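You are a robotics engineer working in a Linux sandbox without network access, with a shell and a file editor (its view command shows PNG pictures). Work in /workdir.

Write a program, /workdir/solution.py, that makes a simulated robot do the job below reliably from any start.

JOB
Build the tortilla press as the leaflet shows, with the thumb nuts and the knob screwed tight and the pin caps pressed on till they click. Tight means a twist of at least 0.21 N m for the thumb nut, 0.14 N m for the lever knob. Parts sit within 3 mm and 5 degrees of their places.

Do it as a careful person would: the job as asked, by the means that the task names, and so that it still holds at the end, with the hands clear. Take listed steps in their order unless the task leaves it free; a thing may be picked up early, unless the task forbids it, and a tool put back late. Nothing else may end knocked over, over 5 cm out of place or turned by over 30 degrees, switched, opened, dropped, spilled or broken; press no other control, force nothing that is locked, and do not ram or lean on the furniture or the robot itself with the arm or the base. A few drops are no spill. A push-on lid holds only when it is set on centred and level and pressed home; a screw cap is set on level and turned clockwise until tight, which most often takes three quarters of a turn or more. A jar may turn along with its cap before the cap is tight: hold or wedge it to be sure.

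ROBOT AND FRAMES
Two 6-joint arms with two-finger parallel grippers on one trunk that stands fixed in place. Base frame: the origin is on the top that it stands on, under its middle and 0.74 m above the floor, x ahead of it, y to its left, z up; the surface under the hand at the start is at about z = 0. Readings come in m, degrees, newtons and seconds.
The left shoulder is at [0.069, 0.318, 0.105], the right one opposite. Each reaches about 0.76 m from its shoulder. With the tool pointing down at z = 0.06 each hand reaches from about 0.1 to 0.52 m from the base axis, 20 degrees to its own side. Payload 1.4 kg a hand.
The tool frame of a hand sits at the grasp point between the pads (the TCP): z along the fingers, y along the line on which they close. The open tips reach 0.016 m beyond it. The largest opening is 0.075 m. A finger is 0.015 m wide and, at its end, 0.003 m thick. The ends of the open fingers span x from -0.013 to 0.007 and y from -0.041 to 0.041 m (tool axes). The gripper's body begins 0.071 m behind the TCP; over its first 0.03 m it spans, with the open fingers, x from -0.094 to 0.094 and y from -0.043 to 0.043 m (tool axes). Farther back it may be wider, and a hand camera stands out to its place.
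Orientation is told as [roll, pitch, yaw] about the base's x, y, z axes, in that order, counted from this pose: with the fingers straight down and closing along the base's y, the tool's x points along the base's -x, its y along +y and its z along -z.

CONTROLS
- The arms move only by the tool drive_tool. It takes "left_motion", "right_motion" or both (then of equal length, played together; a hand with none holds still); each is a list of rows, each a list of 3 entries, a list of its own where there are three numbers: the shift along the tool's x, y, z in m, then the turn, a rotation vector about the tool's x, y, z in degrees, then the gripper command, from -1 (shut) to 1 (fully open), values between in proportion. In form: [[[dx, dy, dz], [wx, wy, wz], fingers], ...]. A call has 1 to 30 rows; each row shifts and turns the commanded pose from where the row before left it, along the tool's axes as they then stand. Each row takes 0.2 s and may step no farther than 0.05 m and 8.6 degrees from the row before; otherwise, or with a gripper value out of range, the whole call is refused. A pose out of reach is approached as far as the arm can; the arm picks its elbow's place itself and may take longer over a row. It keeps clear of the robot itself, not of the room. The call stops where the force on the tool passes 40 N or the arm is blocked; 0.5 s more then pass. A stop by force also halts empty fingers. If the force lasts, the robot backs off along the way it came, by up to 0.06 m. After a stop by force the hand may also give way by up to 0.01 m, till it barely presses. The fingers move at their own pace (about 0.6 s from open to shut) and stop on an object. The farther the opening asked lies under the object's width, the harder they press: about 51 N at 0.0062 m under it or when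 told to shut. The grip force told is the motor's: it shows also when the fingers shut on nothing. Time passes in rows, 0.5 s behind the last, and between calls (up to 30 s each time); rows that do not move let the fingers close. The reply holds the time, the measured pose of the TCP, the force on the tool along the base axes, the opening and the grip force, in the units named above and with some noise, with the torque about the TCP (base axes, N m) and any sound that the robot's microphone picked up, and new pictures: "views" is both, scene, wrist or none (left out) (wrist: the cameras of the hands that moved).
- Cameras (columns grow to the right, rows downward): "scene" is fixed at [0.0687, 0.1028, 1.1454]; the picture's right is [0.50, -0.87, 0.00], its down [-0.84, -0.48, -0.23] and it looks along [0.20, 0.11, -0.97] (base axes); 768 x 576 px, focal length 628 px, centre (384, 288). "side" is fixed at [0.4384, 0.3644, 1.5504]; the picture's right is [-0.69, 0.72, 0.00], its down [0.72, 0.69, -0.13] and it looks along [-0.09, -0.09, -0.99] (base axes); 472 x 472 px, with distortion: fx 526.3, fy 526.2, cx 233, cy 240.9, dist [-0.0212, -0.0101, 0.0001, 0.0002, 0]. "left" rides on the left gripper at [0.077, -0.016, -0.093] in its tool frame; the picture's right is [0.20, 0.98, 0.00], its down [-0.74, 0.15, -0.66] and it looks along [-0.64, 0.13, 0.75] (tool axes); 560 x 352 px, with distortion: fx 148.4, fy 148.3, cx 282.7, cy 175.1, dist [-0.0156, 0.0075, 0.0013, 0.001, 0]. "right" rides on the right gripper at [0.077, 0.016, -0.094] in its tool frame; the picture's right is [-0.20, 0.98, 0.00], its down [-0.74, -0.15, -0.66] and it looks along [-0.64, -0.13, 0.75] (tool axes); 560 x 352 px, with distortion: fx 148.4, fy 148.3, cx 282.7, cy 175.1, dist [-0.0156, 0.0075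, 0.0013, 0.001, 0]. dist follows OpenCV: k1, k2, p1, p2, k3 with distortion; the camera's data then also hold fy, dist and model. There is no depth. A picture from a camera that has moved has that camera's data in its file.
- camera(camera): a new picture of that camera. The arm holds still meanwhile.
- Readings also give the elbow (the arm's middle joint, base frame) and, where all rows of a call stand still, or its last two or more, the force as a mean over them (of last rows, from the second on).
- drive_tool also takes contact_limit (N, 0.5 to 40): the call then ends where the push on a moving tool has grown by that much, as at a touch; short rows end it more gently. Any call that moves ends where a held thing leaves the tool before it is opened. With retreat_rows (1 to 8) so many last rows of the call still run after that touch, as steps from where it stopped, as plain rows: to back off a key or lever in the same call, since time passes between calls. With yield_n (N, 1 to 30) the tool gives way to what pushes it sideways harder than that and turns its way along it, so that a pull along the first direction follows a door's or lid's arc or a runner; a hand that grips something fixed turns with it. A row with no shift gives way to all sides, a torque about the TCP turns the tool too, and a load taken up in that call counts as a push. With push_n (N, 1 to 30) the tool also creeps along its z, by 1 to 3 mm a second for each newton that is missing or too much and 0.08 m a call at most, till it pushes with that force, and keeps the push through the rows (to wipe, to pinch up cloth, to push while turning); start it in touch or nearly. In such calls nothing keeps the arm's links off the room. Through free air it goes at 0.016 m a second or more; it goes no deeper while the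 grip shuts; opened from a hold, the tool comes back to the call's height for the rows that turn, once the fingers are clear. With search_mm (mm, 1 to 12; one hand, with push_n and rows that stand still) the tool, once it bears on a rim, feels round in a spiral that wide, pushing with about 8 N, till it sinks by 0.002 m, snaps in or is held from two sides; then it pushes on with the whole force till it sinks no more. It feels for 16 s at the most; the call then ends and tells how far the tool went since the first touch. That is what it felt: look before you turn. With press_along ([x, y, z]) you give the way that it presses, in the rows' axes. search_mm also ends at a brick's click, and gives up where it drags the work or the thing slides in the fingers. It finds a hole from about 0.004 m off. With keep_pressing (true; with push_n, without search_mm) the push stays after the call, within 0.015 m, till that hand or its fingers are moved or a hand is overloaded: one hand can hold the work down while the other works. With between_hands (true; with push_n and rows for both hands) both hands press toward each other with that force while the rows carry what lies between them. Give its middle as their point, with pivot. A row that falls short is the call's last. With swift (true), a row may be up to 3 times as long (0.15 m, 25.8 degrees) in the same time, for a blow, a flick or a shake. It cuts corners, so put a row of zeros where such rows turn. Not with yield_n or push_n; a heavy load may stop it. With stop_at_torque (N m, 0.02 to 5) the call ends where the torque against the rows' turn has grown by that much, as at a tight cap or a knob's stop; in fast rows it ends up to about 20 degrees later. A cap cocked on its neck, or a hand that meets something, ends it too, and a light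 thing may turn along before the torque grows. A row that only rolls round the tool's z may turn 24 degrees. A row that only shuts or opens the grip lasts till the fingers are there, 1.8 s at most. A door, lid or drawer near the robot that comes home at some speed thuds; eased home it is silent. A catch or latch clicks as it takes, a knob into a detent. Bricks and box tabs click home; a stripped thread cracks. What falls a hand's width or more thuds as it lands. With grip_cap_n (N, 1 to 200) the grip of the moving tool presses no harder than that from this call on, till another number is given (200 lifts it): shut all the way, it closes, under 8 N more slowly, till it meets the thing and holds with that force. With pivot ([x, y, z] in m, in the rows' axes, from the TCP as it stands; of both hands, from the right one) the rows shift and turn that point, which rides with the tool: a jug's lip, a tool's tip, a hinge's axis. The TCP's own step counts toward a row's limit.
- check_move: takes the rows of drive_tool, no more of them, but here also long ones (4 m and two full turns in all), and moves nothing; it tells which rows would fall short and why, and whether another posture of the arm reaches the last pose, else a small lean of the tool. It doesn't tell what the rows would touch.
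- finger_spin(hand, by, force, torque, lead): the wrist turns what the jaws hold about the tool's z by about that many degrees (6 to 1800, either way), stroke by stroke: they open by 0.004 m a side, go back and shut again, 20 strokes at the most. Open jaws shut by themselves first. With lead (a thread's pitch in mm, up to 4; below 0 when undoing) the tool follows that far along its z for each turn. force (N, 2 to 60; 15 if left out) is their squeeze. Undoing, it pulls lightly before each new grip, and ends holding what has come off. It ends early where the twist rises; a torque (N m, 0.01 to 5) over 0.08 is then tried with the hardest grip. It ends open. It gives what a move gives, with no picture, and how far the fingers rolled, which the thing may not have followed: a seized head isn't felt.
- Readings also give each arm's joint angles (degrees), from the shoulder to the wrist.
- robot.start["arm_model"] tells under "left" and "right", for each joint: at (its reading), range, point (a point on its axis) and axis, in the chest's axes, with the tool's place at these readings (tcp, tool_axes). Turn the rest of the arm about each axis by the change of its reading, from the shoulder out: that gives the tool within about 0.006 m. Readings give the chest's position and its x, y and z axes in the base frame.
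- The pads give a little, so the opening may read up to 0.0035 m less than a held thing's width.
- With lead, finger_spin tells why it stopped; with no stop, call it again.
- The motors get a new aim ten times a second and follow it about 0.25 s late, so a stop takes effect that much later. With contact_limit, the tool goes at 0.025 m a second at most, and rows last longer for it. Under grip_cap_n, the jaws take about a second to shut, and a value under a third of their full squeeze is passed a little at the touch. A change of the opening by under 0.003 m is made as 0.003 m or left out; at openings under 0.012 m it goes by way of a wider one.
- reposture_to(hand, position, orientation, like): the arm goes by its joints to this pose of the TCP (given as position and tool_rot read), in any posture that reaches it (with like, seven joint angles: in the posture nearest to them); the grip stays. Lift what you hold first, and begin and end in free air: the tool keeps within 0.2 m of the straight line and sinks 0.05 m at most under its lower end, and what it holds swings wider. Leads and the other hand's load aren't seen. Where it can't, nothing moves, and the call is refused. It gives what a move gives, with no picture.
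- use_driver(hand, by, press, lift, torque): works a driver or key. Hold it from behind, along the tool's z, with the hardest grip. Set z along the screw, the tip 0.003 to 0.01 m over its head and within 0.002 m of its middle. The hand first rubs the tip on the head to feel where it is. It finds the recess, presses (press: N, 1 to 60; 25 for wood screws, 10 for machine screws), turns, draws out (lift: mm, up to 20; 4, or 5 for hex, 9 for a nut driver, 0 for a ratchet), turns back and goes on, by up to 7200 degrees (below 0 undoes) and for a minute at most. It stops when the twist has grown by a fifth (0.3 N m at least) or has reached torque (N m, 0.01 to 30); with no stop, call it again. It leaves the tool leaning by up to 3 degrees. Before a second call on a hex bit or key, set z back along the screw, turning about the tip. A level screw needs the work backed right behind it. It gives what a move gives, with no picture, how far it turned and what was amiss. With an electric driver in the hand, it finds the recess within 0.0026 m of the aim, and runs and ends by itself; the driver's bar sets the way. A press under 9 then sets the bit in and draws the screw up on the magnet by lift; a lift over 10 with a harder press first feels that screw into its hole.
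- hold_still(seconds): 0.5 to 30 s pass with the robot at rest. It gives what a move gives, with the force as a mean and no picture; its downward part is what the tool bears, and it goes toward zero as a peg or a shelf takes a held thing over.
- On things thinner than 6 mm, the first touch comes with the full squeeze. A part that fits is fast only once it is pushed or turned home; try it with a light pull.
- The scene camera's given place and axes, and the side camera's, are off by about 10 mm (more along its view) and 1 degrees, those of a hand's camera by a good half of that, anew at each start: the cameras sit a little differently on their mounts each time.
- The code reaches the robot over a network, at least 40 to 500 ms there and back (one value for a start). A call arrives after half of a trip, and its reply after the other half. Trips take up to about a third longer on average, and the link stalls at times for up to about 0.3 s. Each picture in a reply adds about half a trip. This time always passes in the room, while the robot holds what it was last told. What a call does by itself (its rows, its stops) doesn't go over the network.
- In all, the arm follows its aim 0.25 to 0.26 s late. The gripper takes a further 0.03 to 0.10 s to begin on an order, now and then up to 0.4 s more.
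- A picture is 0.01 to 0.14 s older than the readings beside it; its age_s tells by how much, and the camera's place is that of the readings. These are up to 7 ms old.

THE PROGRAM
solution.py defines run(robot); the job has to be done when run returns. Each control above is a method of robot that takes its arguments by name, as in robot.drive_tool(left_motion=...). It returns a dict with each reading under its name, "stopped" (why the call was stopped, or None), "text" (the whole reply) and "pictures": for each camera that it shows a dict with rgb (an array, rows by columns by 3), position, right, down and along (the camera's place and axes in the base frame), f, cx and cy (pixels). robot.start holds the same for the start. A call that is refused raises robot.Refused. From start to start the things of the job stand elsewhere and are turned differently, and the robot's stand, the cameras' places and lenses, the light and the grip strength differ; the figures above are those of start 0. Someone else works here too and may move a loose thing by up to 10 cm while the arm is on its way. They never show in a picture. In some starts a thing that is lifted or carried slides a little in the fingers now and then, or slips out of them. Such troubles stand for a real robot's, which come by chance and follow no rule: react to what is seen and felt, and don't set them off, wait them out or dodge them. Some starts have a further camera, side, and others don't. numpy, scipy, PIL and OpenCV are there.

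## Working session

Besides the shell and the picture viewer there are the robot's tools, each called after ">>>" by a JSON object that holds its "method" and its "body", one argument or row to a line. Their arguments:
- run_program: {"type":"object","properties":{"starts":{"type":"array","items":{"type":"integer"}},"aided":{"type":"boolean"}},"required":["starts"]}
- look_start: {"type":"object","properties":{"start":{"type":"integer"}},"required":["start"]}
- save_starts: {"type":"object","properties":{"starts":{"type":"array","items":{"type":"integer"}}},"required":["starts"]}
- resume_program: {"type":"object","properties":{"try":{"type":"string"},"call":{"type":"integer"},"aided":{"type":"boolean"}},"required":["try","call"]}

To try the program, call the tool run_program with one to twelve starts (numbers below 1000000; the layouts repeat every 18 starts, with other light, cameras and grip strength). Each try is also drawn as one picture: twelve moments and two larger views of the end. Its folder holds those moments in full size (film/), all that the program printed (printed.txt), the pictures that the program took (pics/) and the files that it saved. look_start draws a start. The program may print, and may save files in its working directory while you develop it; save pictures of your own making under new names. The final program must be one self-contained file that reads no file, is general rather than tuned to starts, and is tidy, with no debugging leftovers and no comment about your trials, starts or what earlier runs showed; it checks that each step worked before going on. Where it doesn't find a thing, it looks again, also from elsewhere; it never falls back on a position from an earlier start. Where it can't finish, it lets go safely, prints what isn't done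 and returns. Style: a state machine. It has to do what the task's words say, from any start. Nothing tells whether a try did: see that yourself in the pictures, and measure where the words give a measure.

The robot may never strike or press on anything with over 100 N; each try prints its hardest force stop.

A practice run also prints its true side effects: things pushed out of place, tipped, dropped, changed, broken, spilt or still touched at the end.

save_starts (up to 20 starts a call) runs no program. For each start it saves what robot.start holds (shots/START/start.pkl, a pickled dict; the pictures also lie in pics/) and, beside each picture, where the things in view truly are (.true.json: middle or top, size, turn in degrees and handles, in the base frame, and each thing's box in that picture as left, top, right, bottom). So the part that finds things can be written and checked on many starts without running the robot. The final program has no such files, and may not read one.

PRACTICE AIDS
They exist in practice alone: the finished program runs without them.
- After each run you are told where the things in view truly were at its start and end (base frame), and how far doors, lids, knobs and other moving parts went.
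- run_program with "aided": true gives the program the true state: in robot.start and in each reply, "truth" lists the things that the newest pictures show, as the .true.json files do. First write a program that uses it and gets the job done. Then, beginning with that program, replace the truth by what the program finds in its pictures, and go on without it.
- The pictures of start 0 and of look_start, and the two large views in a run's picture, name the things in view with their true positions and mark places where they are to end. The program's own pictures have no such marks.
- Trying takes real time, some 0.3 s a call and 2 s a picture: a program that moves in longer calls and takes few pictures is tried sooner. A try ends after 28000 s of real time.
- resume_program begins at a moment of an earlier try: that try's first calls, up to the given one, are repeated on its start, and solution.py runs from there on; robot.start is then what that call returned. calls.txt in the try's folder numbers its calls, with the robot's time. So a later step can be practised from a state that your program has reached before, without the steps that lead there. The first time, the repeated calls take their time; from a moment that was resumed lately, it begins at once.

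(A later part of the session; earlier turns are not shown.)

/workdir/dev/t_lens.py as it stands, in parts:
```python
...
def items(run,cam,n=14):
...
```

```bash
cd /workdir; sed -n 272,314p src/s09_search.py; cat dev/sum.sh dev/seg.sh dev/tr.py dev/ins.py; cat src/s04_belief.py | sed -n 60,129p
```

```text
    def note_table(self, picture, viewer, search):
        """Walls may stand at the table's edges: widens the free room to the table that is surely there."""
        table = cv2.erode(((picture.paints["table"] > 0.7) & (search.free > 0)).astype(np.uint8), np.ones((5, 5)))
        rays = search.rays[table[2::4, 2::4].ravel() > 0]
        rays = rays[-rays @ viewer.pose[2, :3] > 0.35 * norm(rays)]
        if len(rays) > 50:
            J = viewer.jacobian()
            errors = 2 * np.linalg.cholesky(J @ self.belief.covariance @ J.T).T
            reaches = [np.sort(apply(camera, onto_table(camera, rays)) @ WALL_WAYS.T, 0)[-8]
                       for camera in viewer.pose @ twist(np.vstack([errors, -errors]))]
            self.walls = np.maximum(self.walls, np.min(reaches, 0))

    def look(self, arm, *wanted, others=0):
        """Measures the wanted things, and some others in view; tells whether it saw the first."""
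        picture = self.wrist_picture(arm)
        into = inv(arm.camera.pose)
        points = {t: apply(into, t.centre) for t in self.things if t not in wanted and t.parent is None}
        shown = [t for t, point in points.items() if picture.shows(point, picture.project(point))]
        shown.sort(key=lambda t: norm(points[t]) - 1.5 * t.shape.radius)
        fits = {}
        for thing in sorted({*wanted, *shown[:others]}, key=largest_first):
            if thing is arm.held and thing.kind == "pin":
                continue  # It swings in the fingers along this camera's line of sight.
            measure = self.recheck if thing.parent is None else self.observe
            fits[thing] = measure(picture, arm.camera, thing, self.leeway(thing) if thing in wanted else None)
        return fits.get(wanted[0]) is not None

    def scan_with(self, camera, leniency=0.0):
        """Scans a new picture from a hand, or from a fixed camera given by name."""
        if camera in self.arms:
            self.scan(self.wrist_picture(camera), camera.camera, leniency)
        else:
            self.scan(self.picture(camera), self.fixed_cameras[camera], leniency)

    def parking(self, arm):
        """A posture drawn up and swung as far out of the way as the walls allow."""
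        qs = np.vstack([LEANING_OUT, *[DRAWN_UP] * 7]) + np.outer((80, 80, 60, 40, 20, 10, 0, -15), SWIVEL) * arm.side
        gaps = Space(arm, FULL_OPENING, [], self.walls).clearance(qs)
        return qs[np.minimum(gaps, 0.02).argmax()]

    def park(self, arm):
        q = self.parking(arm)
        if np.abs(arm.q - q).max() > 8:
#!/bin/bash
# sum.sh RUN [start] : one-screen digest of a run's logs
for d in /workdir/runs/$1_start${2:-*}; do echo "== $(basename $d) $(tail -1 $d/log.txt | cut -d' ' -f1,2)"
python3 - $d/log.txt <<'P'
import sys,re
o=''; work=0; strokes=0
for l in open(sys.argv[1],errors='ignore'):
    if not l.startswith('['): o+='\n'+l.rstrip()[:150]; continue
    c=l.split()[0][1:]; b=l.split('] ',1)[-1].strip(); w=b.split() or ['']
    if w[0]=='MOVE': o+=f' {c}:{w[1][0].upper()}{float(w[2]):.1f}'+('~' if 'relay' in b else ''); work=0
    elif w[0]=='WORK': work+=1
    elif w[0]=='SHORT': o+=f' s{w[1]}'+(f'x{work}' if work>4 else ''); work=0
    elif w[0]=='SITS': o+=('/' if w[1]=='insert' else ' L')+w[3]+('' if w[2]=='True' else '!')
    elif w[0]=='SCREWED': o+=f' T{w[2]}x{strokes}'; strokes=0
    elif w[0]=='ASIDE': o+=' a'+b.replace(']','').split()[-1]+('' if w[2]=='True' else '?')
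    elif w[0]=='RETAKEN': o+=' RETAKEN'
    elif b.startswith('STATE tick'): o+=' ['+b[15:].replace('thumb ','').replace(' bracket','B')+']'
    elif w[0]=='STATE': o+=' '+w[1].upper() if w[1] in('recover','press','give_up','finish','refit') else ''
    elif w[0] in('TROUBLE','FORGET'): o+=f'\n  {c} {b[:110]}\n   '
    elif 'stop_at_torque' in b and ('stopped in' not in b or 'torque' in b.split('stopped in')[1]) and 'out of reach' not in b: strokes+=1
    elif 'heard' in b: o+=' ('+re.search(r'heard: [^|]*',b)[0][7:].strip()+')'
    elif w[0]!='ASK' and (m:=re.search(r'(stopped in|(left|right) hand out of reach).*',b)): o+=f'\n  {c} '+m[0][:110].replace('approached as far as the arm can','')+'\n   '
print(o.replace('\n   \n','\n'))
P
done
#!/bin/bash
# seg.sh RUN START from to [width] : log lines of calls from..to
awk -v a=$3 -v b=$4 '{c=substr($1,2)+0; if(c>=a&&c<=b) print}' /workdir/runs/$1_start$2/log.txt | grep -av "picture\|  row \|PLAN from" | sed "s/ M=[^]]*]//; s/'size': [^]]*], //; s/ head pan.*//; s/ [0-9]*s\]/]/; s/drive_tool //; s/  */ /g; s/\[ /[/g; s/'//g" | cut -c1-${5:-170}
# tr.py RUN_startS from to name... : truth of named things (world mm, yaw, tilt) at each view, when it changes
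import pickle,glob,sys,numpy as np
d,a,b=sys.argv[1],int(sys.argv[2]),int(sys.argv[3]); seen=[]
for f in sorted(glob.glob(f'/workdir/runs/{d}/view*.pkl')):
    c=int(f[-8:-4])
    if c<a or c>b: continue
    v=pickle.load(open(f,'rb')); o=[]
    for t in v['truth'] or []:
        if any(n in t['name'] for n in sys.argv[4:]):
            s=f"{t['name'].split()[-1]}{tuple(int(round(x*1000)) for x in t['centre'])}y{t['yaw']:.0f}t{t.get('tilt')}".replace(' ','')
            if s not in seen: o.append(s); seen.append(s)
    if o: print(c,v['camera'],*o)
# ins.py RUNglob : every work_in with its posture, steps and lateral error
import sys,re,glob,numpy as np
R=[]
for d in sorted(sum((glob.glob(f'/workdir/runs/{g}') for g in sys.argv[1:]),[])):
    J=[l.split() for l in open(d+'/joints.txt')]; j=0; step='';W=[];q=None
    for l in open(d+'/log.txt',errors='ignore'):
        n=len(re.findall(r' [lr] n=\d+ p=',l))
        if n: q=J[j]; j+=n
        if 'STATE' in l: step=l.split('STATE')[1].strip()
        if '] WORK' in l:
            v=[float(x) for x in l.split('WORK')[1].replace('[',' ').replace(']',' ').split()]; W.append(v)
            if len(W)==1: q0=q
        if '] SHORT' in l and W:
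            W=np.array(W); ax=[1,3] if 'pin' in step or 'cap' in step else [1,2]; lat=np.hypot(*W[:,ax].T)
            R.append((d[-2:],l.split()[0][1:],step,q0[0][0],float(q0[6]),float(q0[5]),len(W)-1,lat[min(1,len(W)-1)],lat.max(),float(l.split()[-1]))); W=[]
        elif 'SHORT' in l or 'STATE' in l: W=[]
for k in('lever bracket','hinge bracket','nut','plate','pin','cap','pad','fit lever','knob'):
    S=[r for r in R if (r[2]==k or (k!='fit lever' and k in r[2]))]
    print(k,' '.join(f"{r[4]:.0f}:{r[6]}/{r[7]:.1f}"+('!'+r[0]+'@'+r[1] if r[9]>3.5 else '') for r in sorted(S,key=lambda r:r[4])))
        return np.eye(6)

    def jacobian(self):
        if self.parent is None:
            J = np.zeros((6, len(self.belief.covariance)))
        else:
            J = adjoint(inv(self.local)) @ self.parent.jacobian()
        J[:, self.span] += self.own_jacobian()
        return J

    def correct(self, error):
        self.local = self.local @ twist(error)

    def blur(self, covariance, keep=1.0):
        """Keeps a share of the frame's present error and adds a fresh one."""
        P = self.belief.covariance
        P[self.span] *= keep
        P[:, self.span] *= keep
        P[self.span, self.span] += covariance

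    def put(self, parent, local, covariance):
        """Sets the frame anew, forgetting where it was."""
        self.parent, self.local = parent, local
        self.blur(covariance, keep=0)

    def rebase(self, T):
        """Takes another frame, which stands at T in this one, for its own."""
        A, P = adjoint(inv(T)), self.belief.covariance
        self.local = self.local @ T
        P[self.span] = A @ P[self.span]
        P[:, self.span] = P[:, self.span] @ A.T

    def hand_to(self, parent):
        """Changes the parent and keeps the pose."""
        J, T = self.jacobian(), self.pose
        self.parent, self.local = parent, T if parent is None else inv(parent.pose) @ T
        if parent is not None:
            J -= adjoint(inv(self.local)) @ parent.jacobian()
        P = self.belief.covariance
        P[self.span] = J @ P
        P[:, self.span] = P @ J.T


class Thing(Frame):
    """proof counts the marks seen that tell its one end from the other."""

    def __init__(self, belief, kind):
        super().__init__(belief, None, shift(), spread(0.01, 0.01))
        self.kind, self.proof, self.seen_close = kind, 0.0, False
        if kind == "leaflet":
            self.roughness = spread(4, 1)

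    @property
    def shape(self):
        return SHAPES[self.kind]

    @property
    def centre(self):
        return apply(self.pose, self.shape.middle)

    def looseness(self, mm, degrees, axes=None):
        """The covariance of shifts and turns along axes (the room's if None) about its middle."""
        axes = pose(None, self.centre) if axes is None else axes
        A = adjoint(inv(self.pose) @ axes)
        covariance = A @ spread(mm, degrees) @ A.T
        if self.kind in ("nut", "knob"):
            covariance[5] = covariance[:, 5] = 0
        return covariance
```

```bash
cd /workdir; python dev/ins.py 'runs/039_start*' | head -100
```

```text
lever bracket 
hinge bracket 
nut 
plate 
pin 
cap 
pad 
fit lever 
knob 
```

```bash
cd /workdir; python dev/ins.py '039_start*' | head -100; bash dev/sum.sh 039 | cut -c1-1400
```

```text
lever bracket -33:2/0.5 -1:2/1.0 -0:2/0.2 1:2/0.8 4:2/0.9 8:2/0.2 21:2/0.5 23:2/0.5 34:2/0.8
hinge bracket -59:2/0.5 -53:2/0.8 -49:2/0.4 -44:4/1.5 -38:3/0.7 -25:10/1.8 -22:2/0.8 -22:2/0.8 -12:2/0.6
nut -59:1/0.8 -53:1/0.4 -53:1/0.5 -52:1/0.4 -48:1/0.4 -39:2/1.8 -39:1/0.8 -37:1/1.4 -35:3/1.5 -33:1/1.2 -32:2/0.7 -28:1/0.5 -28:1/0.8 -26:1/0.9 -25:1/0.9 -25:1/0.2 -24:23/1.2!62@415 -24:12/1.0 -23:1/0.3 -22:1/0.4 -20:8/1.7 -20:1/0.6 -15:1/0.9 -14:1/0.6 -12:1/0.9 -12:1/0.5 -11:1/0.7 -9:1/0.4 -8:1/0.4 -7:1/0.6 9:13/1.1 16:1/0.8 28:1/0.2 31:1/0.2 31:6/2.2 35:1/0.4 37:9/0.6
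plate -61:12/10.3!70@577 -60:10/8.0!70@517 -50:3/0.7 -49:8/1.3!64@525 -42:4/0.5 -27:5/2.7 -23:4/1.0 -14:6/0.6 -12:4/0.3 -1:4/1.1 10:4/0.9
pin -19:22/2.1!70@711 -15:6/1.0 -15:7/1.0 -9:7/1.7 -1:6/1.1 -0:6/1.1 0:12/0.4 2:7/0.9 14:6/1.0 16:6/0.1 29:6/0.5 36:6/0.8 41:6/0.3 44:6/0.6 48:6/0.6 50:7/1.1 57:6/0.6
cap -41:3/2.4 -37:3/1.2 -31:3/2.3 -29:3/4.9 -25:2/0.6 -24:3/2.2 -20:3/1.7 -20:3/1.9 -18:3/0.8 -18:6/1.7 -10:1/0.6 -10:1/0.3 -9:3/0.3 -7:0/0.9 -4:3/0.9 -2:1/0.2 10:3/0.1 13:1/0.5 16:6/3.4 20:3/0.2 20:3/0.7 32:3/0.3
pad -48:2/0.5 -17:10/1.4 -14:2/0.9 -13:2/1.1 3:2/1.1 7:4/0.8 7:2/0.4
fit lever -55:20/1.2!65@648 -47:8/0.5!65@674 -46:13/1.4!65@710 -31:3/0.9 -27:18/0.6!63@753 -23:3/0.9 -18:4/0.2 -8:3/0.9 3:3/0.5 11:7/2.5 47:3/0.8
knob -39:2/0.9 -33:1/0.8 -30:1/1.1 -26:1/0.8 -24:9/2.8 -18:1/0.9 -11:1/0.8 -7:1/0.4 -7:1/1.4 -5:1/0.2 -3:1/1.0 -2:1/0.4 9:0/0.4
== 039_start59 [1058 2739s]
 37:R0.2 s0.5/1.2 L1.2 [leverB] 57:L0.2
  68 TROUBLE no free way for the left arm
    RECOVER 80:R0.4 s0.4/1.1 L0.8 [hingeB] 109:R0.0 s-0.1/0.5 L0.7 T108x22 L0.3 [nut 1] 208:L0.0 s-1.2x9/1.1 L1.1
  304 left hand out of reach, : row 1 (row 1: the arm can't take that pose from this
  304 TROUBLE the hand met something round the nut
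    RECOVER T120x25 L0.8 [nut 2] 389:L0.4 s-0.5x13/1.8 L1.7 T180x14 L0.6 [nut 3] 487:R0.1 s-0.6/1.6 L1.6 T180x14 L0.7 [nut 4] 584:L0.7~ 607:L0.3 s-0.2x5/0.3 L0.5 [plate] 642:L1.2 s0.3x7/1.3 L1.3 [hinge pin] 685:R3.6 s1.9/2.6 (snap) L2.1 a0.16 a0.16 [hinge cap] 738:R3.9 s2.4x5/2.9 L1.6 [wear pad] 771:R1.8 s0.9/1.5 L1.7 [lever] 814:L1.0 s0.9x8/1.5 L1.4 [lever pin] 854:R3.1 s1.2/1.8 (snap) L0.8 a1.32 a1.32 [lever cap] 914:R1.1 s-0.0/0.5 L0.5 T120x20 L0.2 a-6.19 a-6.15 s0.4/0.7 RETAKEN a0.38 a0.3 [knob] FINISH
== 039_start62 [699 1962s]
 34:L0.2
  45 stopped in row 5 (left hand): the force on the tool passed its limit at 40 N (the readings are from after the 
  45 TROUBLE the left arm did not get through: stopped in row 5 (left hand): the force on the tool passed its limit
    RECOVER 58:L0.0 s0.4/0.6 L0.4 [leverB] 89:L0.4 s0.3/1.1 L1.1 [hingeB] 115:L0.0 s0.8x10/1.2 L1.0 T120x22 L1.0 [nut 1] 208:L0.0 s-0.7/0.9 L1.0 T156x15 L0.4 [nut 2] 274:L0.0 s-0.5/0.5 L0.4 T180x13 L0.1 [nut 3] 345:L0.1
  357 stopped in row 6 (left hand): the held thing left the tool; the commanded pose is now the measured one stopped
  357 FORGET nut [454.99  37.67  38.27]
  357 TROUBLE the nut slipped out of the fingers
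    RECOVER 365:L0.1 s3.9x24 s-1.0/1.4 L1.9
  453 FORGET nut [470.12 180.68  43.34]
  453 TROUBLE the fingers closed to 0.0139 m on the nut
    RECOVER
  576 TROUBLE no nut is to be found
    RECOVER
  698 TROUBLE no nut is to be found
   
== 039_start63 [1014 2748s]
 45:R0.6 s0.0/0.4 L0.3 [leverB] 71:L0.1 s1.5/2.4 L1.2 [hingeB] 117:R0.0 s-0.7/0.9 L0.7 T84x27 L0.3 [nut 1] 239:L0.0 s-0.9x14/1.1 L0.9 T156x16 L2.5 [nut 2] 335:L0.3 s-1.0/1.4 L1.4 T180x14 L0.4 [nut 3] 405:R0.4 s-0.1/0.4 L0.5 T180x14 L0.3 [nut 4] 492:L0.6 s0.4x7/2.0 L1.6 [plate] 527:L0.6 s0.7x7/1.6 L1.5 [hinge pin] 574:R4.5 s2.3/1.9 (snap) L0.6 a0.1 a0.18 [hinge cap] 633:L0.3
  636 FORGET lever [ 326.36 -365.8    16.67]
  636 FORGET knob [ 428.95 -171.48   17.04]
  636 FORGET cap [340.62 -55.26  11.31]
    638:L0.5 641:L0.3 644:L0.5 647:L0.4
  649 FORGET lever [ 296.86 -374.75   16.68]
  649 FORGET cap [341.69 -62.42  11.14]
    651:L0.7
  653 FORGET lever [ 291.77 -376.11   16.65]
  653 FORGET cap [343.63 -60.77  11.19]
  653 FORGET pad [ 347.38 -171.97    7.38]
    661:R0.8 s0.2/0.7 L0.8 [wear pad] 707:R1.1 s23.4x19 s0.4/0.9 L0.7 [lever] 783:L1.3 s0.8x7/1.6 L2.3 [lever pin] 819:R1.8 s1.6/2.0 (snap) L1.5 a-0.01 a-0.08 [lever cap] 874:L0.7
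  881 TROUBLE the left hand cannot reach there
    RECOVER 882:R1.0 887:R1.0 s0.2/0.5 L0.4
  916 left hand out of reach, : row 4 (row 4: joint 4 at its end (1 is at the should
  916 TROUBLE the left hand met something
    RECOVER T132x18 L0.1 a-5.63 a-5.63? s-0.1/0.8 RETAKEN a-0.37 a-0.35 [knob] FINISH
== 039_start64 [1017 2753s]
 39:R0.3 s0.4/0.6 L0.6 [leverB] 68:R0.5 s0.2x11/1.7 L1.4 [hingeB] 106:R0.0 s-0.3/0.3 L0.3 T132x18 L0.9 [nut 1] 183:L0.0 s0.0/0.2 L0.4 T84x28 L0.5 [nut 2] 301:L0.2 s-0.7/0.7 L0.7 T120x20 L0.3 [nut 3] 398:R0.2 s0.3/0.2 L0.2 T156x15 L0.3 [nut 4] 482:L3.7 s8.1x9 s0.6/0.7 L1.2 [plate] 552:L1.2 s0.6x7/1.8 L1.4 [hinge pin] 596:R3.5 s2.1/2.9 (snap) L1.7 a0.04 a0.01 [hinge cap] 644:R0.1 s0.2x11/1.0 L0.9 [wear pad] 687:R0.2 s0.8x5/1.3 L1.2 [lever] 732:R0.8 s1.5x7/1.5 L2.2 [lever pin] 775:R2.0 s1.7/2.3 (snap) L1.3 a1.36 a1.38 s0.8/1.0 RETAKEN a-1.46 a-0.23 [lever cap] 854:R0.8 s0.5x10/1.9 L1.2 T96x24 L0.3 a-6.15 a-6.23 s0.2/0.8 RETAKEN a-0.6 a-0.24 [knob] FINISH
== 039_start65 [989 2681s]
 32:L0.8 s-0.1/0.8 L0.7 [leverB] 69:L0.2 s0.5/1.1 L1.1 [hingeB] 106:L0.1 s-0.9x7/1.2 L1.4 T120x20 L2.0 [nut 1] 195:L0.0 s-0.2/0.7 L0.8 T156x15 L0.8 [nut 2] 270:L0.0 s-0.4/0.7 L0.8 T180x14 L0.2 [nut 3] 349:L0.5 s-1.1/1.2 L1.3 T180x14 L0.2 [nut 4] 439:L0.3 s0.6x5/1.4 L1.4 [plate] 474:L0.5 s1.3x8/1.7 L1.8 [hinge pin] 510:R5.1 s1.4/2.2 (snap) L1.0 a-1.21 a-1.21 [hinge cap] 574:L0.1 s-0.1/0.5 L0.4 [wear pad] 602:R1.2 s21.0x21 s6.6x9/7.8! s8.1x14
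  713 TROUBLE the lever does not go into its place
    RECOVER 727:R0.6~ 745:L0.2 s0.4/0.6 L1.3 [lever] 773:L0.6 s0.9x7/1.0 L2.2 [lever pin] 810:R1.5 s2.1/2.7 (snap) L1.4 a-0.02 a0.03 [lever cap] 862:L0.1 s-0.0/0.7 L0.8 T132x18 L0.2 a-8.35 a-8.28 s0.9/1.0 RETAKEN a1.45 a1.44 [knob] FINISH
== 039_start66 [990 2850s]

  38 FORGET hinge [227.75 347.1   24.85]
    43:R0.3 s0.1/0.4 L0.4 [leverB] 75:L3.6 s-0.4/0.9 L1.6 [hingeB] 107:R0.0 s-0.4/0.4 L0.4 T132x18 L0.7 [nut 1] 189:L0.1 s-0.6/1.0 L1.0 T84x28 L0.2 [nut 2] 299:R0.2 s0.1/0.2 L0.3 T132x18 L0.3 [nut 3] 393:R0.2 s-0.4/0.6 L0.5 T180x14 L0.2 [nut 4] 472:L0.9 s-0.1x5/0.9 L1.4 [plate] 519:L1.3 s1.2x8/6.5! s-0.6x13/2.1 L1.6 [hinge pin] 585:R4.0 s1.5/2.0 (snap) L1.4 a-1.75 a-1.65 s0.1/0.6 RETAKEN a-0.06 a0.07 [hinge cap] 669:R0.1 s0.7/1.4 L1.7 [wear pad] 694:R3.3 s-0.2x8/1.4 L1.4 [lever] 738:R1.0 s2.0x7/1.6 L2.2 [lever pin] 777:R2.3 s1.2/2.1 (snap) L2.0 a1.55 a1.65 s0.9/1.0 RETAKEN a-0.96 a-0.53 [lever cap] 850:R0.8 s-0.3/0.8 L0.8 T120x19 L0.5 a-11.69 a-11.67 s1.0/1.5 RETAKEN a0.34 a0.43 [knob] FINISH
== 039_start69 [878 2315s]
 42:R0.4 s-0.0/0.5 L0.5 [leverB] 69:L2.4~ 88:L0.3 s0.3/0.9 L0.9 [hingeB] 122:R0.0 s0.2/0.5 L0.3 T132x18 L0.4 [nut 1] 200:L0.0 s0.6/0.8 L0.6 T108x22 L0.1 [nut 2] 301:L0.0 s-0.6/0.5 L0.3 T180x14 L0.2 [nut 3] 375:R0.0 s-0.6/1.2 L1.4 T180x14 L0.2 [nut 4] 445:L0.4 s0.7x6/1.3 L1.1 [plate] 490:L1.1 s0.5x7/1.1 L1.4 [hinge pin] 525:R3.8 s0.6/1.5 (snap) L0.4 a0.27 a0.31 [hinge cap] 570:R0.1 s0.5/0.7 L0.9 [wear pad] 596:R0.4 s0.1/1.4 L1.2 [lever] 635:L0.9 s0.9x7/1.1 L1.0 [lever pin] 670:R2.2 s1.1/2.0 (snap) L2.1 a2.14 a2.1 s0.0/0.4 RETAKEN a-1.21 a-1.3 [lever cap] 748:R0.2 s0.1/0.9 L1.0 T132x18 L0.5 a-9.16 a-9.1 s0.5/0.8 RETAKEN a-0.44 a0.03 [knob] FINISH
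== 039_start70 [1037 2572s]
 49:R0.3 s-0.3/0.9 L1.0 [leverB] 72:R0.2 s0.7x5/2.0 L1.7 [hingeB] 98:R0.0 s-0.5/0.5 L0.6 T144x18 L1.0 [nut 1] 179:L0.0 s-0.4/0.4 L0.5 T84x26 L0.5 [nut 2] 292:L0.2 s-0.8/0.7 L0.6 T120x20 L0.6 [nut 3] 385:R0.3 s-0.8/1.0 L1.1 T180x14 L0.4 [nut 4] 471:L1.1 s14.5x11
  519 TROUBLE the left hand cannot reach there
    RECOVER 534:L4.1 s14.5x13
  579 TROUBLE the left hand cannot reach there
    RECOVER 593:L2.4~ 614:R0.1 s1.3x5/1.5 L1.0 [plate] 658:L1.2 s49.4x23 s-0.3x8/3.5 L2.4 [hinge pin] 747:R3.5 s1.9/6.0! s1.2x7/4.7 L5.9 PRESS
  842 FORGET cap [ 492.39 -107.15   60.71]
  842 TROUBLE the fingers closed to 0.0000 m on the cap
    RECOVER 847:R4.2 s-0.1x7/3.6 L2.6 PRESS
  916 FORGET cap [489.82 -99.1   62.47]
  916 TROUBLE the fingers closed to 0.0000 m on the cap
    RECOVER
  1036 TROUBLE no grip takes the cap to its place
   
== 039_start71 [862 2466s]
 42:L0.3 s0.2/0.6 L0.6 [leverB] 68:L0.1 s-0.0/0.5 L0.6 [hingeB] 98:L0.1 s-0.5/0.7 L0.8 T144x17 L1.4 [nut 1] 173:L0.0 s-0.8/0.8 L0.9 T156x16 L0.4 [nut 2] 248:L0.0 s-0.0/0.3 L0.1 T180x14 L0.5 [nut 3] 324:L0.2 s-0.4/0.6 L0.7 T180x14 L0.4 [nut 4] 405:L0.7~ 424:L0.1 s0.2x5/1.4 L1.4 [plate] 456:L0.4 s0.8x7/1.1 L1.2 [hinge pin] 502:R5.9
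  505 FORGET cap [402.81  78.5   11.11]
    510:R6.0 s1.6/1.8 (snap) L1.3 a-0.74 a-0.58 [hinge cap] 574:L0.1 s0.5/0.6 L0.7 [wear pad] 599:L1.5 s0.8/2.1 L1.7 [lever] 636:L0.3 s1.8x7/2.8 L4.2 [lever pin] 671:R2.6 s2.4/2.3 (snap) L1.2 a3.06 a3.12 s-0.2/0.8 RETAKEN a-0.46 a-0.42 [lever cap] 759:L0.5 s0.2/0.4 L0.4 T132x18 L0.2 a0.73 a0.75 [knob] FINISH
```

```bash
cd /workdir; sed -n 150,298p src/s02_shapes.py; bash dev/seg.sh 039 65 615 650 150
```

```text
PAD_TOP = 17.0
LEVER_HOLE_X, LEVER_HOLE_Z, LEVER_TOP, LEVER_STUD_X, LEVER_STUD_TOP = -110.0, 11.0, 22.0, 106.5, 33.0
SHANK, PIN_HEAD, CAP_HALF = 53.0, 17.0, 9.0
STUDS = [(x, side * y) for x, y in ((FORK_X, FORK_STUD_Y), (HINGE_X, HINGE_STUD_Y))
         for side in (1, -1)]


def stud(shape, centre, bottom, top, radius=2.8):
    profile = [(radius, bottom), (radius, top - 1), (radius - 0.8, top)]
    return shape.lathe(profile, centre, sharp=95, unseen=(0,))


def draw_base():
    shape = Shape(2.5).prism(oblong(-145.1, 145.1, -95.1, 95.1, 3.8), 5.2, BOARD_TOP, fillet=2.6)
    for side in (-1, 1):
        shape.prism(oblong(-140, 140, *sorted((side * 75, side * 94.5))), -0.5, 5.2, fillet=2, unseen=(1,))
    shape.circle(82, (0, 0), BOARD_TOP, 1, kind=LINE, corners=96)
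    for centre in STUDS:
        stud(shape, centre, BOARD_TOP, STUD_TOP)
    return shape


def draw_bracket(reach, stud_y, hole_z, **foot):
    shape = Shape().prism(oblong(-18, 18, -reach, reach, 5.2), 0.6, FOOT, **foot)
    ear = oblong(FOOT, hole_z + EAR_ABOVE_HOLE, -13.8, 13.8, (4.7, 0, 0, 4.7))
    for side in (-1, 1):
        shape.circle(3.8, (0, side * stud_y), FOOT, 1)
        shape.prism(ear, side * EAR_INSIDE, side * EAR_OUTSIDE, "y")
        shape.circle(4.8, (hole_z, 0), side * EAR_INSIDE, -side, "y")
        shape.circle(4.8, (hole_z, 0), side * EAR_OUTSIDE, side, "y")
    return shape


def draw_plate():
    shape = Shape(2).prism(oblong(-90, 90, -90, 90, 12), 0.9, 17.2, rounding=12)
    shape.prism(oblong(18, RIB_TOP, -75, 132, (4.7, 4.7, 0, 4.7)), -14.1, 14.1, "y", fillet=0.6)
    for side in (-1, 1):
        shape.circle(4.4, (HINGE_HOLE_Z, PLATE_HOLE_X), side * 14.1, side, "y")
        stud(shape, (PEGS_X + side * 25, 0), RIB_TOP, PEG_TOP, 3.75)
    return shape


def draw_lever():
    shape = Shape().prism(oblong(0.4, LEVER_TOP + 0.2, -123.5, 123.5, 5), -14, 14, "y", fillet=0.5)
    for side in (-1, 1):
        shape.circle(4.3, (LEVER_HOLE_Z, LEVER_HOLE_X), side * 14, side, "y")
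    return stud(shape, (LEVER_STUD_X, 0), LEVER_TOP, LEVER_STUD_TOP)


def draw_pad():
    shape = Shape().prism(oblong(-40, 40, -14, 14, 5), 0.7, PAD_TOP, rounding=5)
    return shape.circle(4.65, (-25, 0), PAD_TOP, 1).circle(4.65, (25, 0), PAD_TOP, 1)


def draw_nut():
    shape = Shape().lathe([(13.75, 5), (13.75, 14.6)], fillet=0.75)
    return shape.lathe([(8.5, 0.4), (8.5, 5)], unseen=(1,)).circle(3.1, (0, 0), 15.2, 1, corners=12)


def draw_knob():
    head = [(17.7, 16.3), (17.7, 28.2), (16.5, 30.6), (9.2, 33.7), (1, 34)]
    return Shape().lathe([(10.6, 0.3), (10.6, 16.3)], unseen=(1,)).lathe(head, sharp=70, fillet=0.6)


def draw_pin():
    """Its origin lies under the head; the shank points along -y."""
    shape = Shape().prism(octagon(21.8), 0, PIN_HEAD, "y", fillet=0.9, sharp=50)
    return shape.lathe([(3.9, 0), (3.9, -45), (2.2, -SHANK)], axis="y", unseen=(0,))


def draw_cap():
    """Its mouth faces +y."""
    shape = Shape().prism(octagon(22), -CAP_HALF, CAP_HALF, "y", fillet=0.9)
    return shape.circle(5.2, (0, 0), CAP_HALF, 1, "y")


def draw_rest():
    shape = Shape().prism(oblong(-45, 45, -12, 12), 0.7, 8, unseen=(1,))
    for a, b in ((-45, -33.5), (-26.5, 26.5), (33.5, 45)):
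        shape.prism(oblong(a, b, -12, 12), 8, 13, unseen=(0,))
    return shape


def draw_leaflet():
    return Shape(4).prism(oblong(0, 3, -211, 211), 0, 305)


def draw_stand():
    """The robot's fixed parts in the base frame."""
    shape = Shape(20).lathe([(52, 0), (52, 115)]).lathe([(25, 115), (25, 400)], (-8, 0))
    shape.prism(oblong(-120, 20, -60, 60), 400, 700)
    for y in (-300, 300):
        shape.prism(oblong(22, 98, y - 103, y + 103), 27, 66)
        shape.lathe([(45, 0), (45, 110)], (60, y))
    return shape


SHAPES = {
    "base": draw_base().done(),
    "fork": draw_bracket(73, FORK_STUD_Y, FORK_HOLE_Z, sharp=95).done(),
    "hinge": draw_bracket(83.9, HINGE_STUD_Y, HINGE_HOLE_Z).done(),
    "plate": draw_plate().done(),
    "lever": draw_lever().done(),
    "pad": draw_pad().done(),
    "nut": draw_nut().done(),
    "knob": draw_knob().done(),
    "pin": draw_pin().done(),
    "cap": draw_cap().done(),
    "rest": draw_rest().done(),
    "leaflet": draw_leaflet().done(),
}
STAND = draw_stand().done()
# The room round an arm's foot, in its mount, that the robot keeps its hands out of.
FOOT_ZONE = Shape(20).prism(oblong(-45, 39, -101, 101), -97, -42).lathe([(59, -42), (59, 25)], (5, 0)).done()

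# The lines of the two fingers that a hand's camera sees, with y counted outward from the pad.
FINGER_LINES = {
    "carrier": ([(5.8, 2.8, 15.8), (6.35, 7.35, -12.3), (5.85, 23.3, -49), (5.1, 24.2, -68)],
                [(5.8, 2.8, 15.8), (3.6, 0.5, 15.9), (-6.7, -0.2, 13), (-59.4, 3.2, -44.1)]),
    "runner": ([(5.8, 2.4, 15.8), (6.05, 7.4, -12.5), (6.3, 24.8, -54.5), (6.4, 24.75, -62.1)],
               [(5.8, 2.4, 15.8), (4.1, 0.2, 15.9), (-9, -0.2, 13), (-57.3, 2.5, -43.8)]),
}
FINGER_SECTIONS = ((16, 2.6, -7), (-12, 7.5, -30), (-51, 24, -64), (-72, 24.5, -80))


def draw_finger_lines(side, opening):
    shape = Shape()
    for name, outward in (("carrier", side), ("runner", -side)):
        for line in FINGER_LINES[name]:
            points = (np.array(line) + Y * opening / MM / 2) * (1, outward, 1)
            front = np.tile(X, (len(points) - 1, 1))
            shape.edges(points[:-1], points[1:], front, front, CREASE)
    return shape.done()


def draw_finger(outward):
    shape = Shape(20)
    rings = [[(6.2, 0, z), (6.2, outward * thick, z), (back, outward * thick * 0.6, z), (back, 0, z)]
             for z, thick, back in FINGER_SECTIONS]
    for i in range(len(rings) - 1):
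        shape.loft(rings[i:i + 2])
    return shape.prism(oblong(-12, 6.5, *sorted((outward * 24, -outward * 38))), -77, -65).done()


FINGERS = {outward: draw_finger(outward) for outward in (-1, 1)}
PALM = Shape(20).prism(oblong(-87, 6.5, -46, 46), -100, -73).lathe([(32, -200), (32, -100)], (-44, 0))
PALM.done()


[615] see base OK 0.56/532 0.56/527 0.56/538 d [-1.2 -0.1 -1. 0. 0.1 -0. ] sd [0.27 0.22 0.34 0.13 0.14 0.11] 0.61s
[615] see lever OK 0.46/227 0.47/227 0.47/227 d [-0. 0. -0. -0.1 -0.1 -0. ] sd [0.69 0.28 0.55 0.67 0.5 0.11] 0.13s
[616] r n=14 p=[343.74 156.66 141.23] lag=[0.07 0.12 -1.07] dq=[-0.29 1.06 -0.63 1.04 0.87 -0.06] F=[0.8, 0.7, -0.8] w=27.6/56.7 
[617] see base OK 0.57/558 0.58/546 0.57/558 d [1. -0.4 0.3 0. -0.1 -0.1] sd [0.24 0.19 0.28 0.12 0.12 0.09] 0.64s
[617] see lever OK 0.48/228 0.48/228 0.49/227 d [-0.1 -0. -0. -0. -0.1 -0. ] sd [0.67 0.27 0.52 0.66 0.46 0.1 ] 0.12s
[618] r n=14 p=[343.21 157.06 142.91] lag=[-0.67 0.54 0.53] dq=[-0.23 1.3 -1.31 1.5 0.97 -0.02] F=[-0.3, -1.4, -2.5] w=27.6/56.8 
[619] r n=14 p=[343.34 156.34 138.37] lag=[-0.17 -0.37 -3.97] dq=[-0.25 0.87 0.38 0.49 0.98 -0.37] F=[0.0, 0.1, -1.9] w=27.6/57.2 
[620] r n=14 p=[343.31 156.57 144.78] lag=[-0.77 0.14 2.43] dq=[-0.15 1.24 -1.03 1.45 0.95 0.11] F=[0.0, 0.6, -0.6] w=27.6/56.9 
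[621] see base OK 0.55/537 0.55/537 0.55/533 d [-0. 0.2 -0.1 0. -0. -0. ] sd [0.25 0.2 0.29 0.12 0.12 0.09] 0.57s
[621] see lever OK 0.46/228 0.46/229 0.46/228 d [-0. 0. -0. -0. -0. 0.] sd [0.65 0.27 0.5 0.66 0.42 0.09] 0.13s
[622] r n=14 p=[343.59 157.07 140.49] lag=[0.13 0.27 -1.88] dq=[-0.16 1.18 -0.38 0.9 0.93 0.14] F=[0.1, -0.7, -2.6] w=27.6/57.0 
[623] r n=14 p=[343.79 156.95 145.17] lag=[1.64 -0.71 2.83] dq=[-0.33 1.29 -1.22 1.46 0.78 -0.11] F=[-0.4, -2.9, -2.1] w=27.6/56.9 
[624] r n=14 p=[343.51 157.23 137.66] lag=[-0.47 0.75 -4.68] dq=[-0.22 1.3 -0.09 0.58 0.84 0.01] F=[-0.4, -0.8, -1.0] w=27.6/57.1 
[625] see base OK 0.57/550 0.57/547 0.57/557 d [0.5 -0.3 0.1 0. -0. -0.1] sd [0.25 0.19 0.28 0.12 0.12 0.09] 0.57s
[625] see lever OK 0.44/228 0.45/227 0.45/223 d [-0.1 -0. 0. -0. -0.1 -0. ] sd [0.63 0.26 0.48 0.65 0.4 0.09] 0.13s
[626] r n=14 p=[342.48 155.59 140.32] lag=[-0.95 -1.27 -2.1 ] dq=[-0.17 0.78 1.1 0.17 0.77 0.06] F=[-2.9, -8.2, -3.8] w=27.6/56.4 
[627] r n=14 p=[342.84 156.53 144.57] lag=[-0.04 -0.62 2.22] dq=[-0.19 0.36 1.36 0.04 0.7 -0.19] F=[-2.9, -7.9, -3.8] w=27.6/57.5 
[628] r n=14 p=[343.15 159.17 145.02] lag=[0.15 2.1 2.73] dq=[-0.19 1.2 -0.78 0.99 0.98 -0.16] F=[-0.2, -1.7, -3.1] w=27.6/57.3 
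[628] WORK 32.8 [-0.87 2.78 32.64 0.43 0.1 0.19]
[629] r n=10 p=[343.6 157.51 135.3 ] lag=[0.15 0.77 2.15] dq=[-0.18 0.86 -0.42 0.56 0.98 0.11] F=[-0.4, -2.2, -2.0] w=27.6/57.4 
[629] WORK 23.2 [-0.32 1.17 22.93 0.61 -0.13 -0.15]
[630] r n=10 p=[344.02 157.85 135. ] lag=[0.13 1.55 11.63] dq=[-0.2 -0.01 -0.77 0.61 1.13 -0.14] F=[0.6, 3.1, 3.0] w=27.6/57.7 
[630] WORK 23.4 [0.18 1.87 22.65 1.63 -0.39 0.02]
[631] r n=10 p=[344.97 158.45 138.73] lag=[0.91 0.79 -0.63] dq=[-0.27 1.75 -1.56 1.33 1.02 0.06] F=[-1.8, -6.8, -3.1] w=27.6/56.9 
[631] WORK 26.5 [0.97 0.74 26.34 0.11 0.09 -0.26]
[632] r n=10 p=[345.42 158.01 134.92] lag=[0.88 0.87 8.16] dq=[-0.21 0.07 -0.05 0.07 0.8 0.06] F=[-1.2, -2.6, -1.2] w=27.6/57.3 
[632] WORK 23.7 [1.65 0.72 22.59 1.37 -0.59 -0.31]
[633] r n=10 p=[343.51 154.32 136.36] lag=[0.02 -1.26 -3.04] dq=[-0.25 0.58 1.13 -0.02 0.97 -0.11] F=[-2.3, -6.9, -3.6] w=27.6/56.6 
[633] WORK 24.2 [-0.48 -1.06 23.98 -0.15 0.11 -0.04]
[634] r n=10 p=[344.62 155.59 134.76] lag=[0.91 0.25 10.29] dq=[-0.22 0.4 -1.19 1.16 0.73 -0.06] F=[0.0, -0.5, -0.1] w=27.6/57.1 
[634] WORK 23.5 [0.85 0.6 22.42 1.02 -0.56 -0.13]
[635] r n=10 p=[345.5 158.88 138.22] lag=[0.08 0.9 -1.15] dq=[-0.16 1.43 -0.79 0.91 0.91 -0.16] F=[1.6, 4.5, -0.3] w=27.6/56.8 
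[635] WORK 25.8 [1.52 -0.08 25.84 -0.07 0. -0.15]
[636] r n=10 p=[345.77 159.31 134.83] lag=[1.61 0.67 8.72] dq=[-0.2 0.37 -0.6 0.46 0.43 0.01] F=[-1.0, -3.7, -0.9] w=27.6/56.6 
[636] WORK 24.1 [2.09 0.74 22.51 1.09 -0.87 -0.29]
[637] r n=10 p=[343.13 155.46 139.76] lag=[0.49 0.48 0.25] dq=[-0.2 1.71 -1.64 1.57 0.87 0.04] F=[0.2, 1.2, -1.3] w=27.6/57.0 
[637] WORK 27.4 [-0.84 1.3 27.38 -0.06 0. -0.03]
[638] r n=10 p=[344.18 154.86 134.27] lag=[0.73 0.55 6.6 ] dq=[-0.26 0.64 -0.96 0.97 0.97 -0.16] F=[-0.3, -2.1, -2.0] w=27.6/57.2 
[638] WORK 22.4 [0.3 0.99 21.91 0.79 -0.24 0.01]
[639] r n=10 p=[345.92 159.91 143.39] lag=[0.22 0.93 4.05] dq=[-0.2 1.39 -1.88 1.53 1.04 0.02] F=[-0.8, -1.7, -2.3] w=27.6/57.2 
[639] WORK 31.1 [1.95 -0.06 31.02 0.55 -0.04 -0.36]
[640] r n=10 p=[344.34 161.07 133.76] lag=[0.4 0.98 2.33] dq=[-0.16 1.25 -1.13 1.03 0.8 0.02] F=[0.5, 1.6, 1.3] w=27.6/57.0 
[640] WORK 21.8 [0.43 1.05 21.4 0.36 -0.23 -0.15]
[641] r n=10 p=[344.69 161.19 134.3 ] lag=[0.86 1.12 12.21] dq=[-0.14 0.57 -1.81 1.4 0.56 -0. ] F=[2.6, 8.3, 3.8] w=27.6/57.2 
[641] WORK 23.4 [0.97 1.45 21.97 1.19 -0.78 -0.15]
[642] r n=10 p=[342.31 155.27 138.34] lag=[0.11 1.28 -1. ] dq=[-0.15 1.45 -0.85 0.85 0.93 0.01] F=[2.1, 9.2, 1.4] w=27.6/56.9 
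[642] WORK 26.0 [-1.65 2.37 25.96 0.11 -0.01 0.12]
[643] r n=10 p=[344.07 154.11 133.66] lag=[0.25 1.31 7.44] dq=[-0.12 0.29 -0.34 0.36 0.76 -0.18] F=[-1.0, -1.6, 0.1] w=27.6/57.5 
[643] WORK 22.3 [0.31 1.53 21.31 1.02 -0.55 0.06]
[644] r n=10 p=[346.61 161.22 142.98] lag=[0.93 1.05 3.65] dq=[-0.2 1.23 -1.34 1.03 0.76 -0.05] F=[-3.1, -8.8, -4.2] w=27.6/56.8 
[644] WORK 31.3 [2.73 0.06 30.62 0.53 -0.34 -0.35]
[645] r n=10 p=[344.06 161.9 132.98] lag=[0.09 0.55 1.34] dq=[-0.13 1.65 -1.73 1.59 0.78 0.21] F=[-0.5, -1.3, -1.6] w=27.6/57.2 
[645] WORK 20.8 [0.11 0.59 20.61 0.11 -0.13 -0.29]
[646] r n=10 p=[344.77 163.17 132.77] lag=[1.05 1.82 11.68] dq=[-0.16 0.85 -2.23 1.52 0.66 0.06] F=[-0.3, -3.5, 0.2] w=27.6/57.1 
[646] WORK 21.7 [1.01 2.26 20.44 1.28 -0.69 -0.19]
[647] r n=10 p=[343.42 153.67 138.66] lag=[1.09 0.94 -0.7 ] dq=[-0.28 1.74 -1.5 1.28 1.01 0.09] F=[-0.3, -4.1, -1.9] w=27.6/56.8 
[647] WORK 26.4 [-0.56 1.97 26.27 0.12 0.09 -0.08]
[648] r n=10 p=[344.01 152.75 132.72] lag=[0.14 1.04 5.95] dq=[-0.12 1.1 -1.62 1.49 0.76 0.05] F=[0.5, 2.0, 1.0] w=27.6/56.8 
[648] WORK 21.0 [0.18 1.19 20.36 0.52 -0.33 -0.13]
[648] SHORT 21.0
[649] see base OK 0.58/533 0.58/530 0.58/534 d [-0.3 0.3 -0.2 0. -0. 0. ] sd [0.25 0.2 0.3 0.13 0.12 0.1 ] 0.67s
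[649] see lever MOVED 0.41/228 0.47/231 0.47/231 d [-0. 0. -0.6 -0. 1.9 0. ] sd [1.69 0.32 1.2 0.75 1. 0.15] 0.15s
[650] r n=4 p=[347.02 156.22 146.64] lag=[2.13 0.74 3.88] dq=[-0.4 1.59 -2.16 1.57 1.06 0.08] F=[-1.4, -4.6, -3.4] w=27.6/56.9 
[650] WATCH left False [-241.26 353.15 298.77] 0.4s
```

```bash
cd /workdir; sed -n 138,150p src/s02_shapes.py; cat dev/score.py | head -40; python - <<'E'
import pickle
v=pickle.load(open('/workdir/runs/039_start65/view0625.pkl','rb'))
for t in v['truth']: print({k:x for k,x in t.items() if k!='box'})
print([(k,(T[:3,3]*1000).round(1)) for k,T,p in v['things']])
E
```

```text
                rate = rays[i] @ normals.T
                at = (offsets + grow - normals @ eye) / np.where(np.abs(rate) < 1e-9, 1e-9, rate)
                enter = np.maximum(np.where(rate < 0, at, -1).max(1), 0)
                hidden[i] = enter < np.minimum(np.where(rate >= 0, at, 9).min(1), far[i] - 0.3 * MM)
        return hidden


BOARD_TOP, STUD_TOP, FOOT = 26.0, 41.0, 4.0
FORK_X, FORK_STUD_Y, FORK_HOLE_Z = -118.0, 57.0, 78.0
HINGE_X, HINGE_STUD_Y, HINGE_HOLE_Z = 118.0, 68.0, 36.0
EAR_INSIDE, EAR_OUTSIDE, EAR_ABOVE_HOLE = 14.9, 18.7, 13.0
PLATE_HOLE_X, RIB_TOP, PEGS_X, PEG_TOP = 118.0, 50.0, -10.0, 62.0
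PAD_TOP = 17.0
import pickle,glob,sys,numpy as np,re
IDEAL={'hinge bracket':[(118,0)],'lever bracket':[(-118,0)],'pressing plate':[(21,0)],'wear pad':[(-10,0)],'press lever':[(-8,0)],'lever knob':[(98.5,0)],'pivot pin':[(118,.7),(-118,.7)],'pin cap':[(118,-27.7),(-118,-27.7)]}
def rel(truth):
    d={}
    for t in truth: d.setdefault(t['name'],[]).append(t)
    if not all(k in d for k in('press base','hinge bracket','lever bracket')): return None
    b=np.array(d['press base'][0]['centre'][:2]); ax=np.subtract(d['hinge bracket'][0]['centre'],d['lever bracket'][0]['centre'])[:2]; ax/=np.linalg.norm(ax); R=np.array([ax,[-ax[1],ax[0]]]); o=[]
    for k,P in IDEAL.items():
        for t in d.get(k,[]):
            e=min(((R@(t['centre'][:2]-b))*1000-p for p in P),key=np.linalg.norm)
            if np.linalg.norm(e)<15: o.append(f"{k.split()[-1] if 'bracket' not in k else k[:5]}{e[0]:+.0f}{e[1]:+.0f}")
    return ' '.join(o)
if __name__=='__main__':
  for run in sys.argv[1:]:
    for d in sorted(glob.glob(f'/workdir/runs/{run}*')):
        log=open(d+'/log.txt',errors='ignore').read(); vs=sorted(glob.glob(d+'/view*.pkl')); print(d)
        for c,n in re.findall(r'\[(\d+) \d+s\] STATE tick_off (plate|hinge cap|wear pad|lever cap|knob)',log):
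            f=[v for v in vs if int(v[-8:-4])<=int(c)][-1]; print('  ',n,rel(pickle.load(open(f,'rb'))['truth'] or []))
{'name': 'press base', 'centre': [0.365, 0.156, 0.021], 'size': [0.19, 0.29, 0.041], 'yaw': -90.0, 'tilt': 0, 'foot_top_z': [0.0, 0.041]}
{'name': 'hinge bracket', 'centre': [0.483, 0.155, 0.051], 'size': [0.168, 0.036, 0.049], 'yaw': -90.0, 'tilt': 0, 'foot_top_z': [0.026, 0.075]}
{'name': 'lever bracket', 'centre': [0.246, 0.156, 0.072], 'size': [0.146, 0.036, 0.091], 'yaw': -90.0, 'tilt': 0, 'foot_top_z': [0.026, 0.117]}
{'name': 'pressing plate', 'centre': [0.386, 0.155, 0.057], 'size': [0.18, 0.222, 0.062], 'yaw': -90.0, 'tilt': 0, 'foot_top_z': [0.026, 0.088]}
{'name': 'pivot pin', 'centre': [0.483, 0.157, 0.061], 'size': [0.022, 0.022, 0.07], 'yaw': -1.0, 'tilt': 90, 'foot_top_z': [0.05, 0.073]}
{'name': 'wear pad', 'centre': [0.356, 0.155, 0.085], 'size': [0.08, 0.028, 0.017], 'yaw': 180.0, 'tilt': 0, 'foot_top_z': [0.076, 0.093]}
{'name': 'press lever', 'centre': [0.356, 0.157, 0.135], 'size': [0.028, 0.247, 0.033], 'yaw': -90.0, 'tilt': 0, 'foot_top_z': [0.118, 0.152]}
{'name': 'pivot pin', 'centre': [0.403, 0.303, 0.011], 'size': [0.022, 0.022, 0.07], 'yaw': 24.0, 'tilt': 90, 'foot_top_z': [0.0, 0.022]}
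{'name': 'thumb nut', 'centre': [0.247, 0.213, 0.037], 'size': [0.028, 0.028, 0.015], 'yaw': 167.0, 'tilt': 0, 'foot_top_z': [0.03, 0.045]}
{'name': 'thumb nut', 'centre': [0.246, 0.099, 0.037], 'size': [0.028, 0.028, 0.015], 'yaw': -45.0, 'tilt': 0, 'foot_top_z': [0.03, 0.045]}
{'name': 'thumb nut', 'centre': [0.483, 0.224, 0.037], 'size': [0.028, 0.028, 0.015], 'yaw': 25.0, 'tilt': 0, 'foot_top_z': [0.03, 0.045]}
{'name': 'thumb nut', 'centre': [0.482, 0.088, 0.037], 'size': [0.028, 0.028, 0.015], 'yaw': 49.0, 'tilt': 0, 'foot_top_z': [0.03, 0.045]}
{'name': 'pin cap', 'centre': [0.483, 0.125, 0.061], 'size': [0.022, 0.022, 0.018], 'yaw': 0.0, 'tilt': 90, 'foot_top_z': [0.048, 0.075]}
{'name': 'pin cap', 'centre': [0.38, 0.01, 0.011], 'size': [0.022, 0.022, 0.018], 'yaw': -62.0, 'tilt': 90, 'foot_top_z': [0.0, 0.022]}
{'name': 'lever knob', 'centre': [0.181, -0.119, 0.017], 'size': [0.036, 0.036, 0.034], 'yaw': 178.0, 'tilt': 0, 'foot_top_z': [0.0, 0.034]}
{'name': 'pin rest', 'centre': [0.372, 0.295, 0.007], 'size': [0.024, 0.09, 0.013], 'yaw': -97.0, 'tilt': 0, 'foot_top_z': [0.0, 0.013]}
[('base', array([3.549e+02, 1.566e+02, 2.000e-01])), ('leaflet', array([537.1, 141.3,  -0. ])), ('pad', array([346.2, 155.5,  76.2])), ('rest', array([3.628e+02, 2.962e+02, 1.000e-01])), ('fork', array([236.6, 156.8,  26.3])), ('nut', array([472.7,  88.2,  30.2])), ('cap', array([472.8, 127.3,  62. ])), ('nut', array([473.2, 224.2,  30.1])), ('knob', array([ 172. , -118.8,   -0. ])), ('pin', array([473.2, 175.2,  61.6])), ('pin', array([396.1, 321.1,  11.1])), ('nut', array([237.4, 214. ,  30.2])), ('cap', array([370.7,  10.7,  11.3])), ('plate', array([355.8, 155.3,  26.1])), ('hinge', array([473.5, 155.6,  25.9])), ('lever', array([346.6, 157.3, 118.5])), ('nut', array([236.7, 100.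 ,  30.3]))]
```

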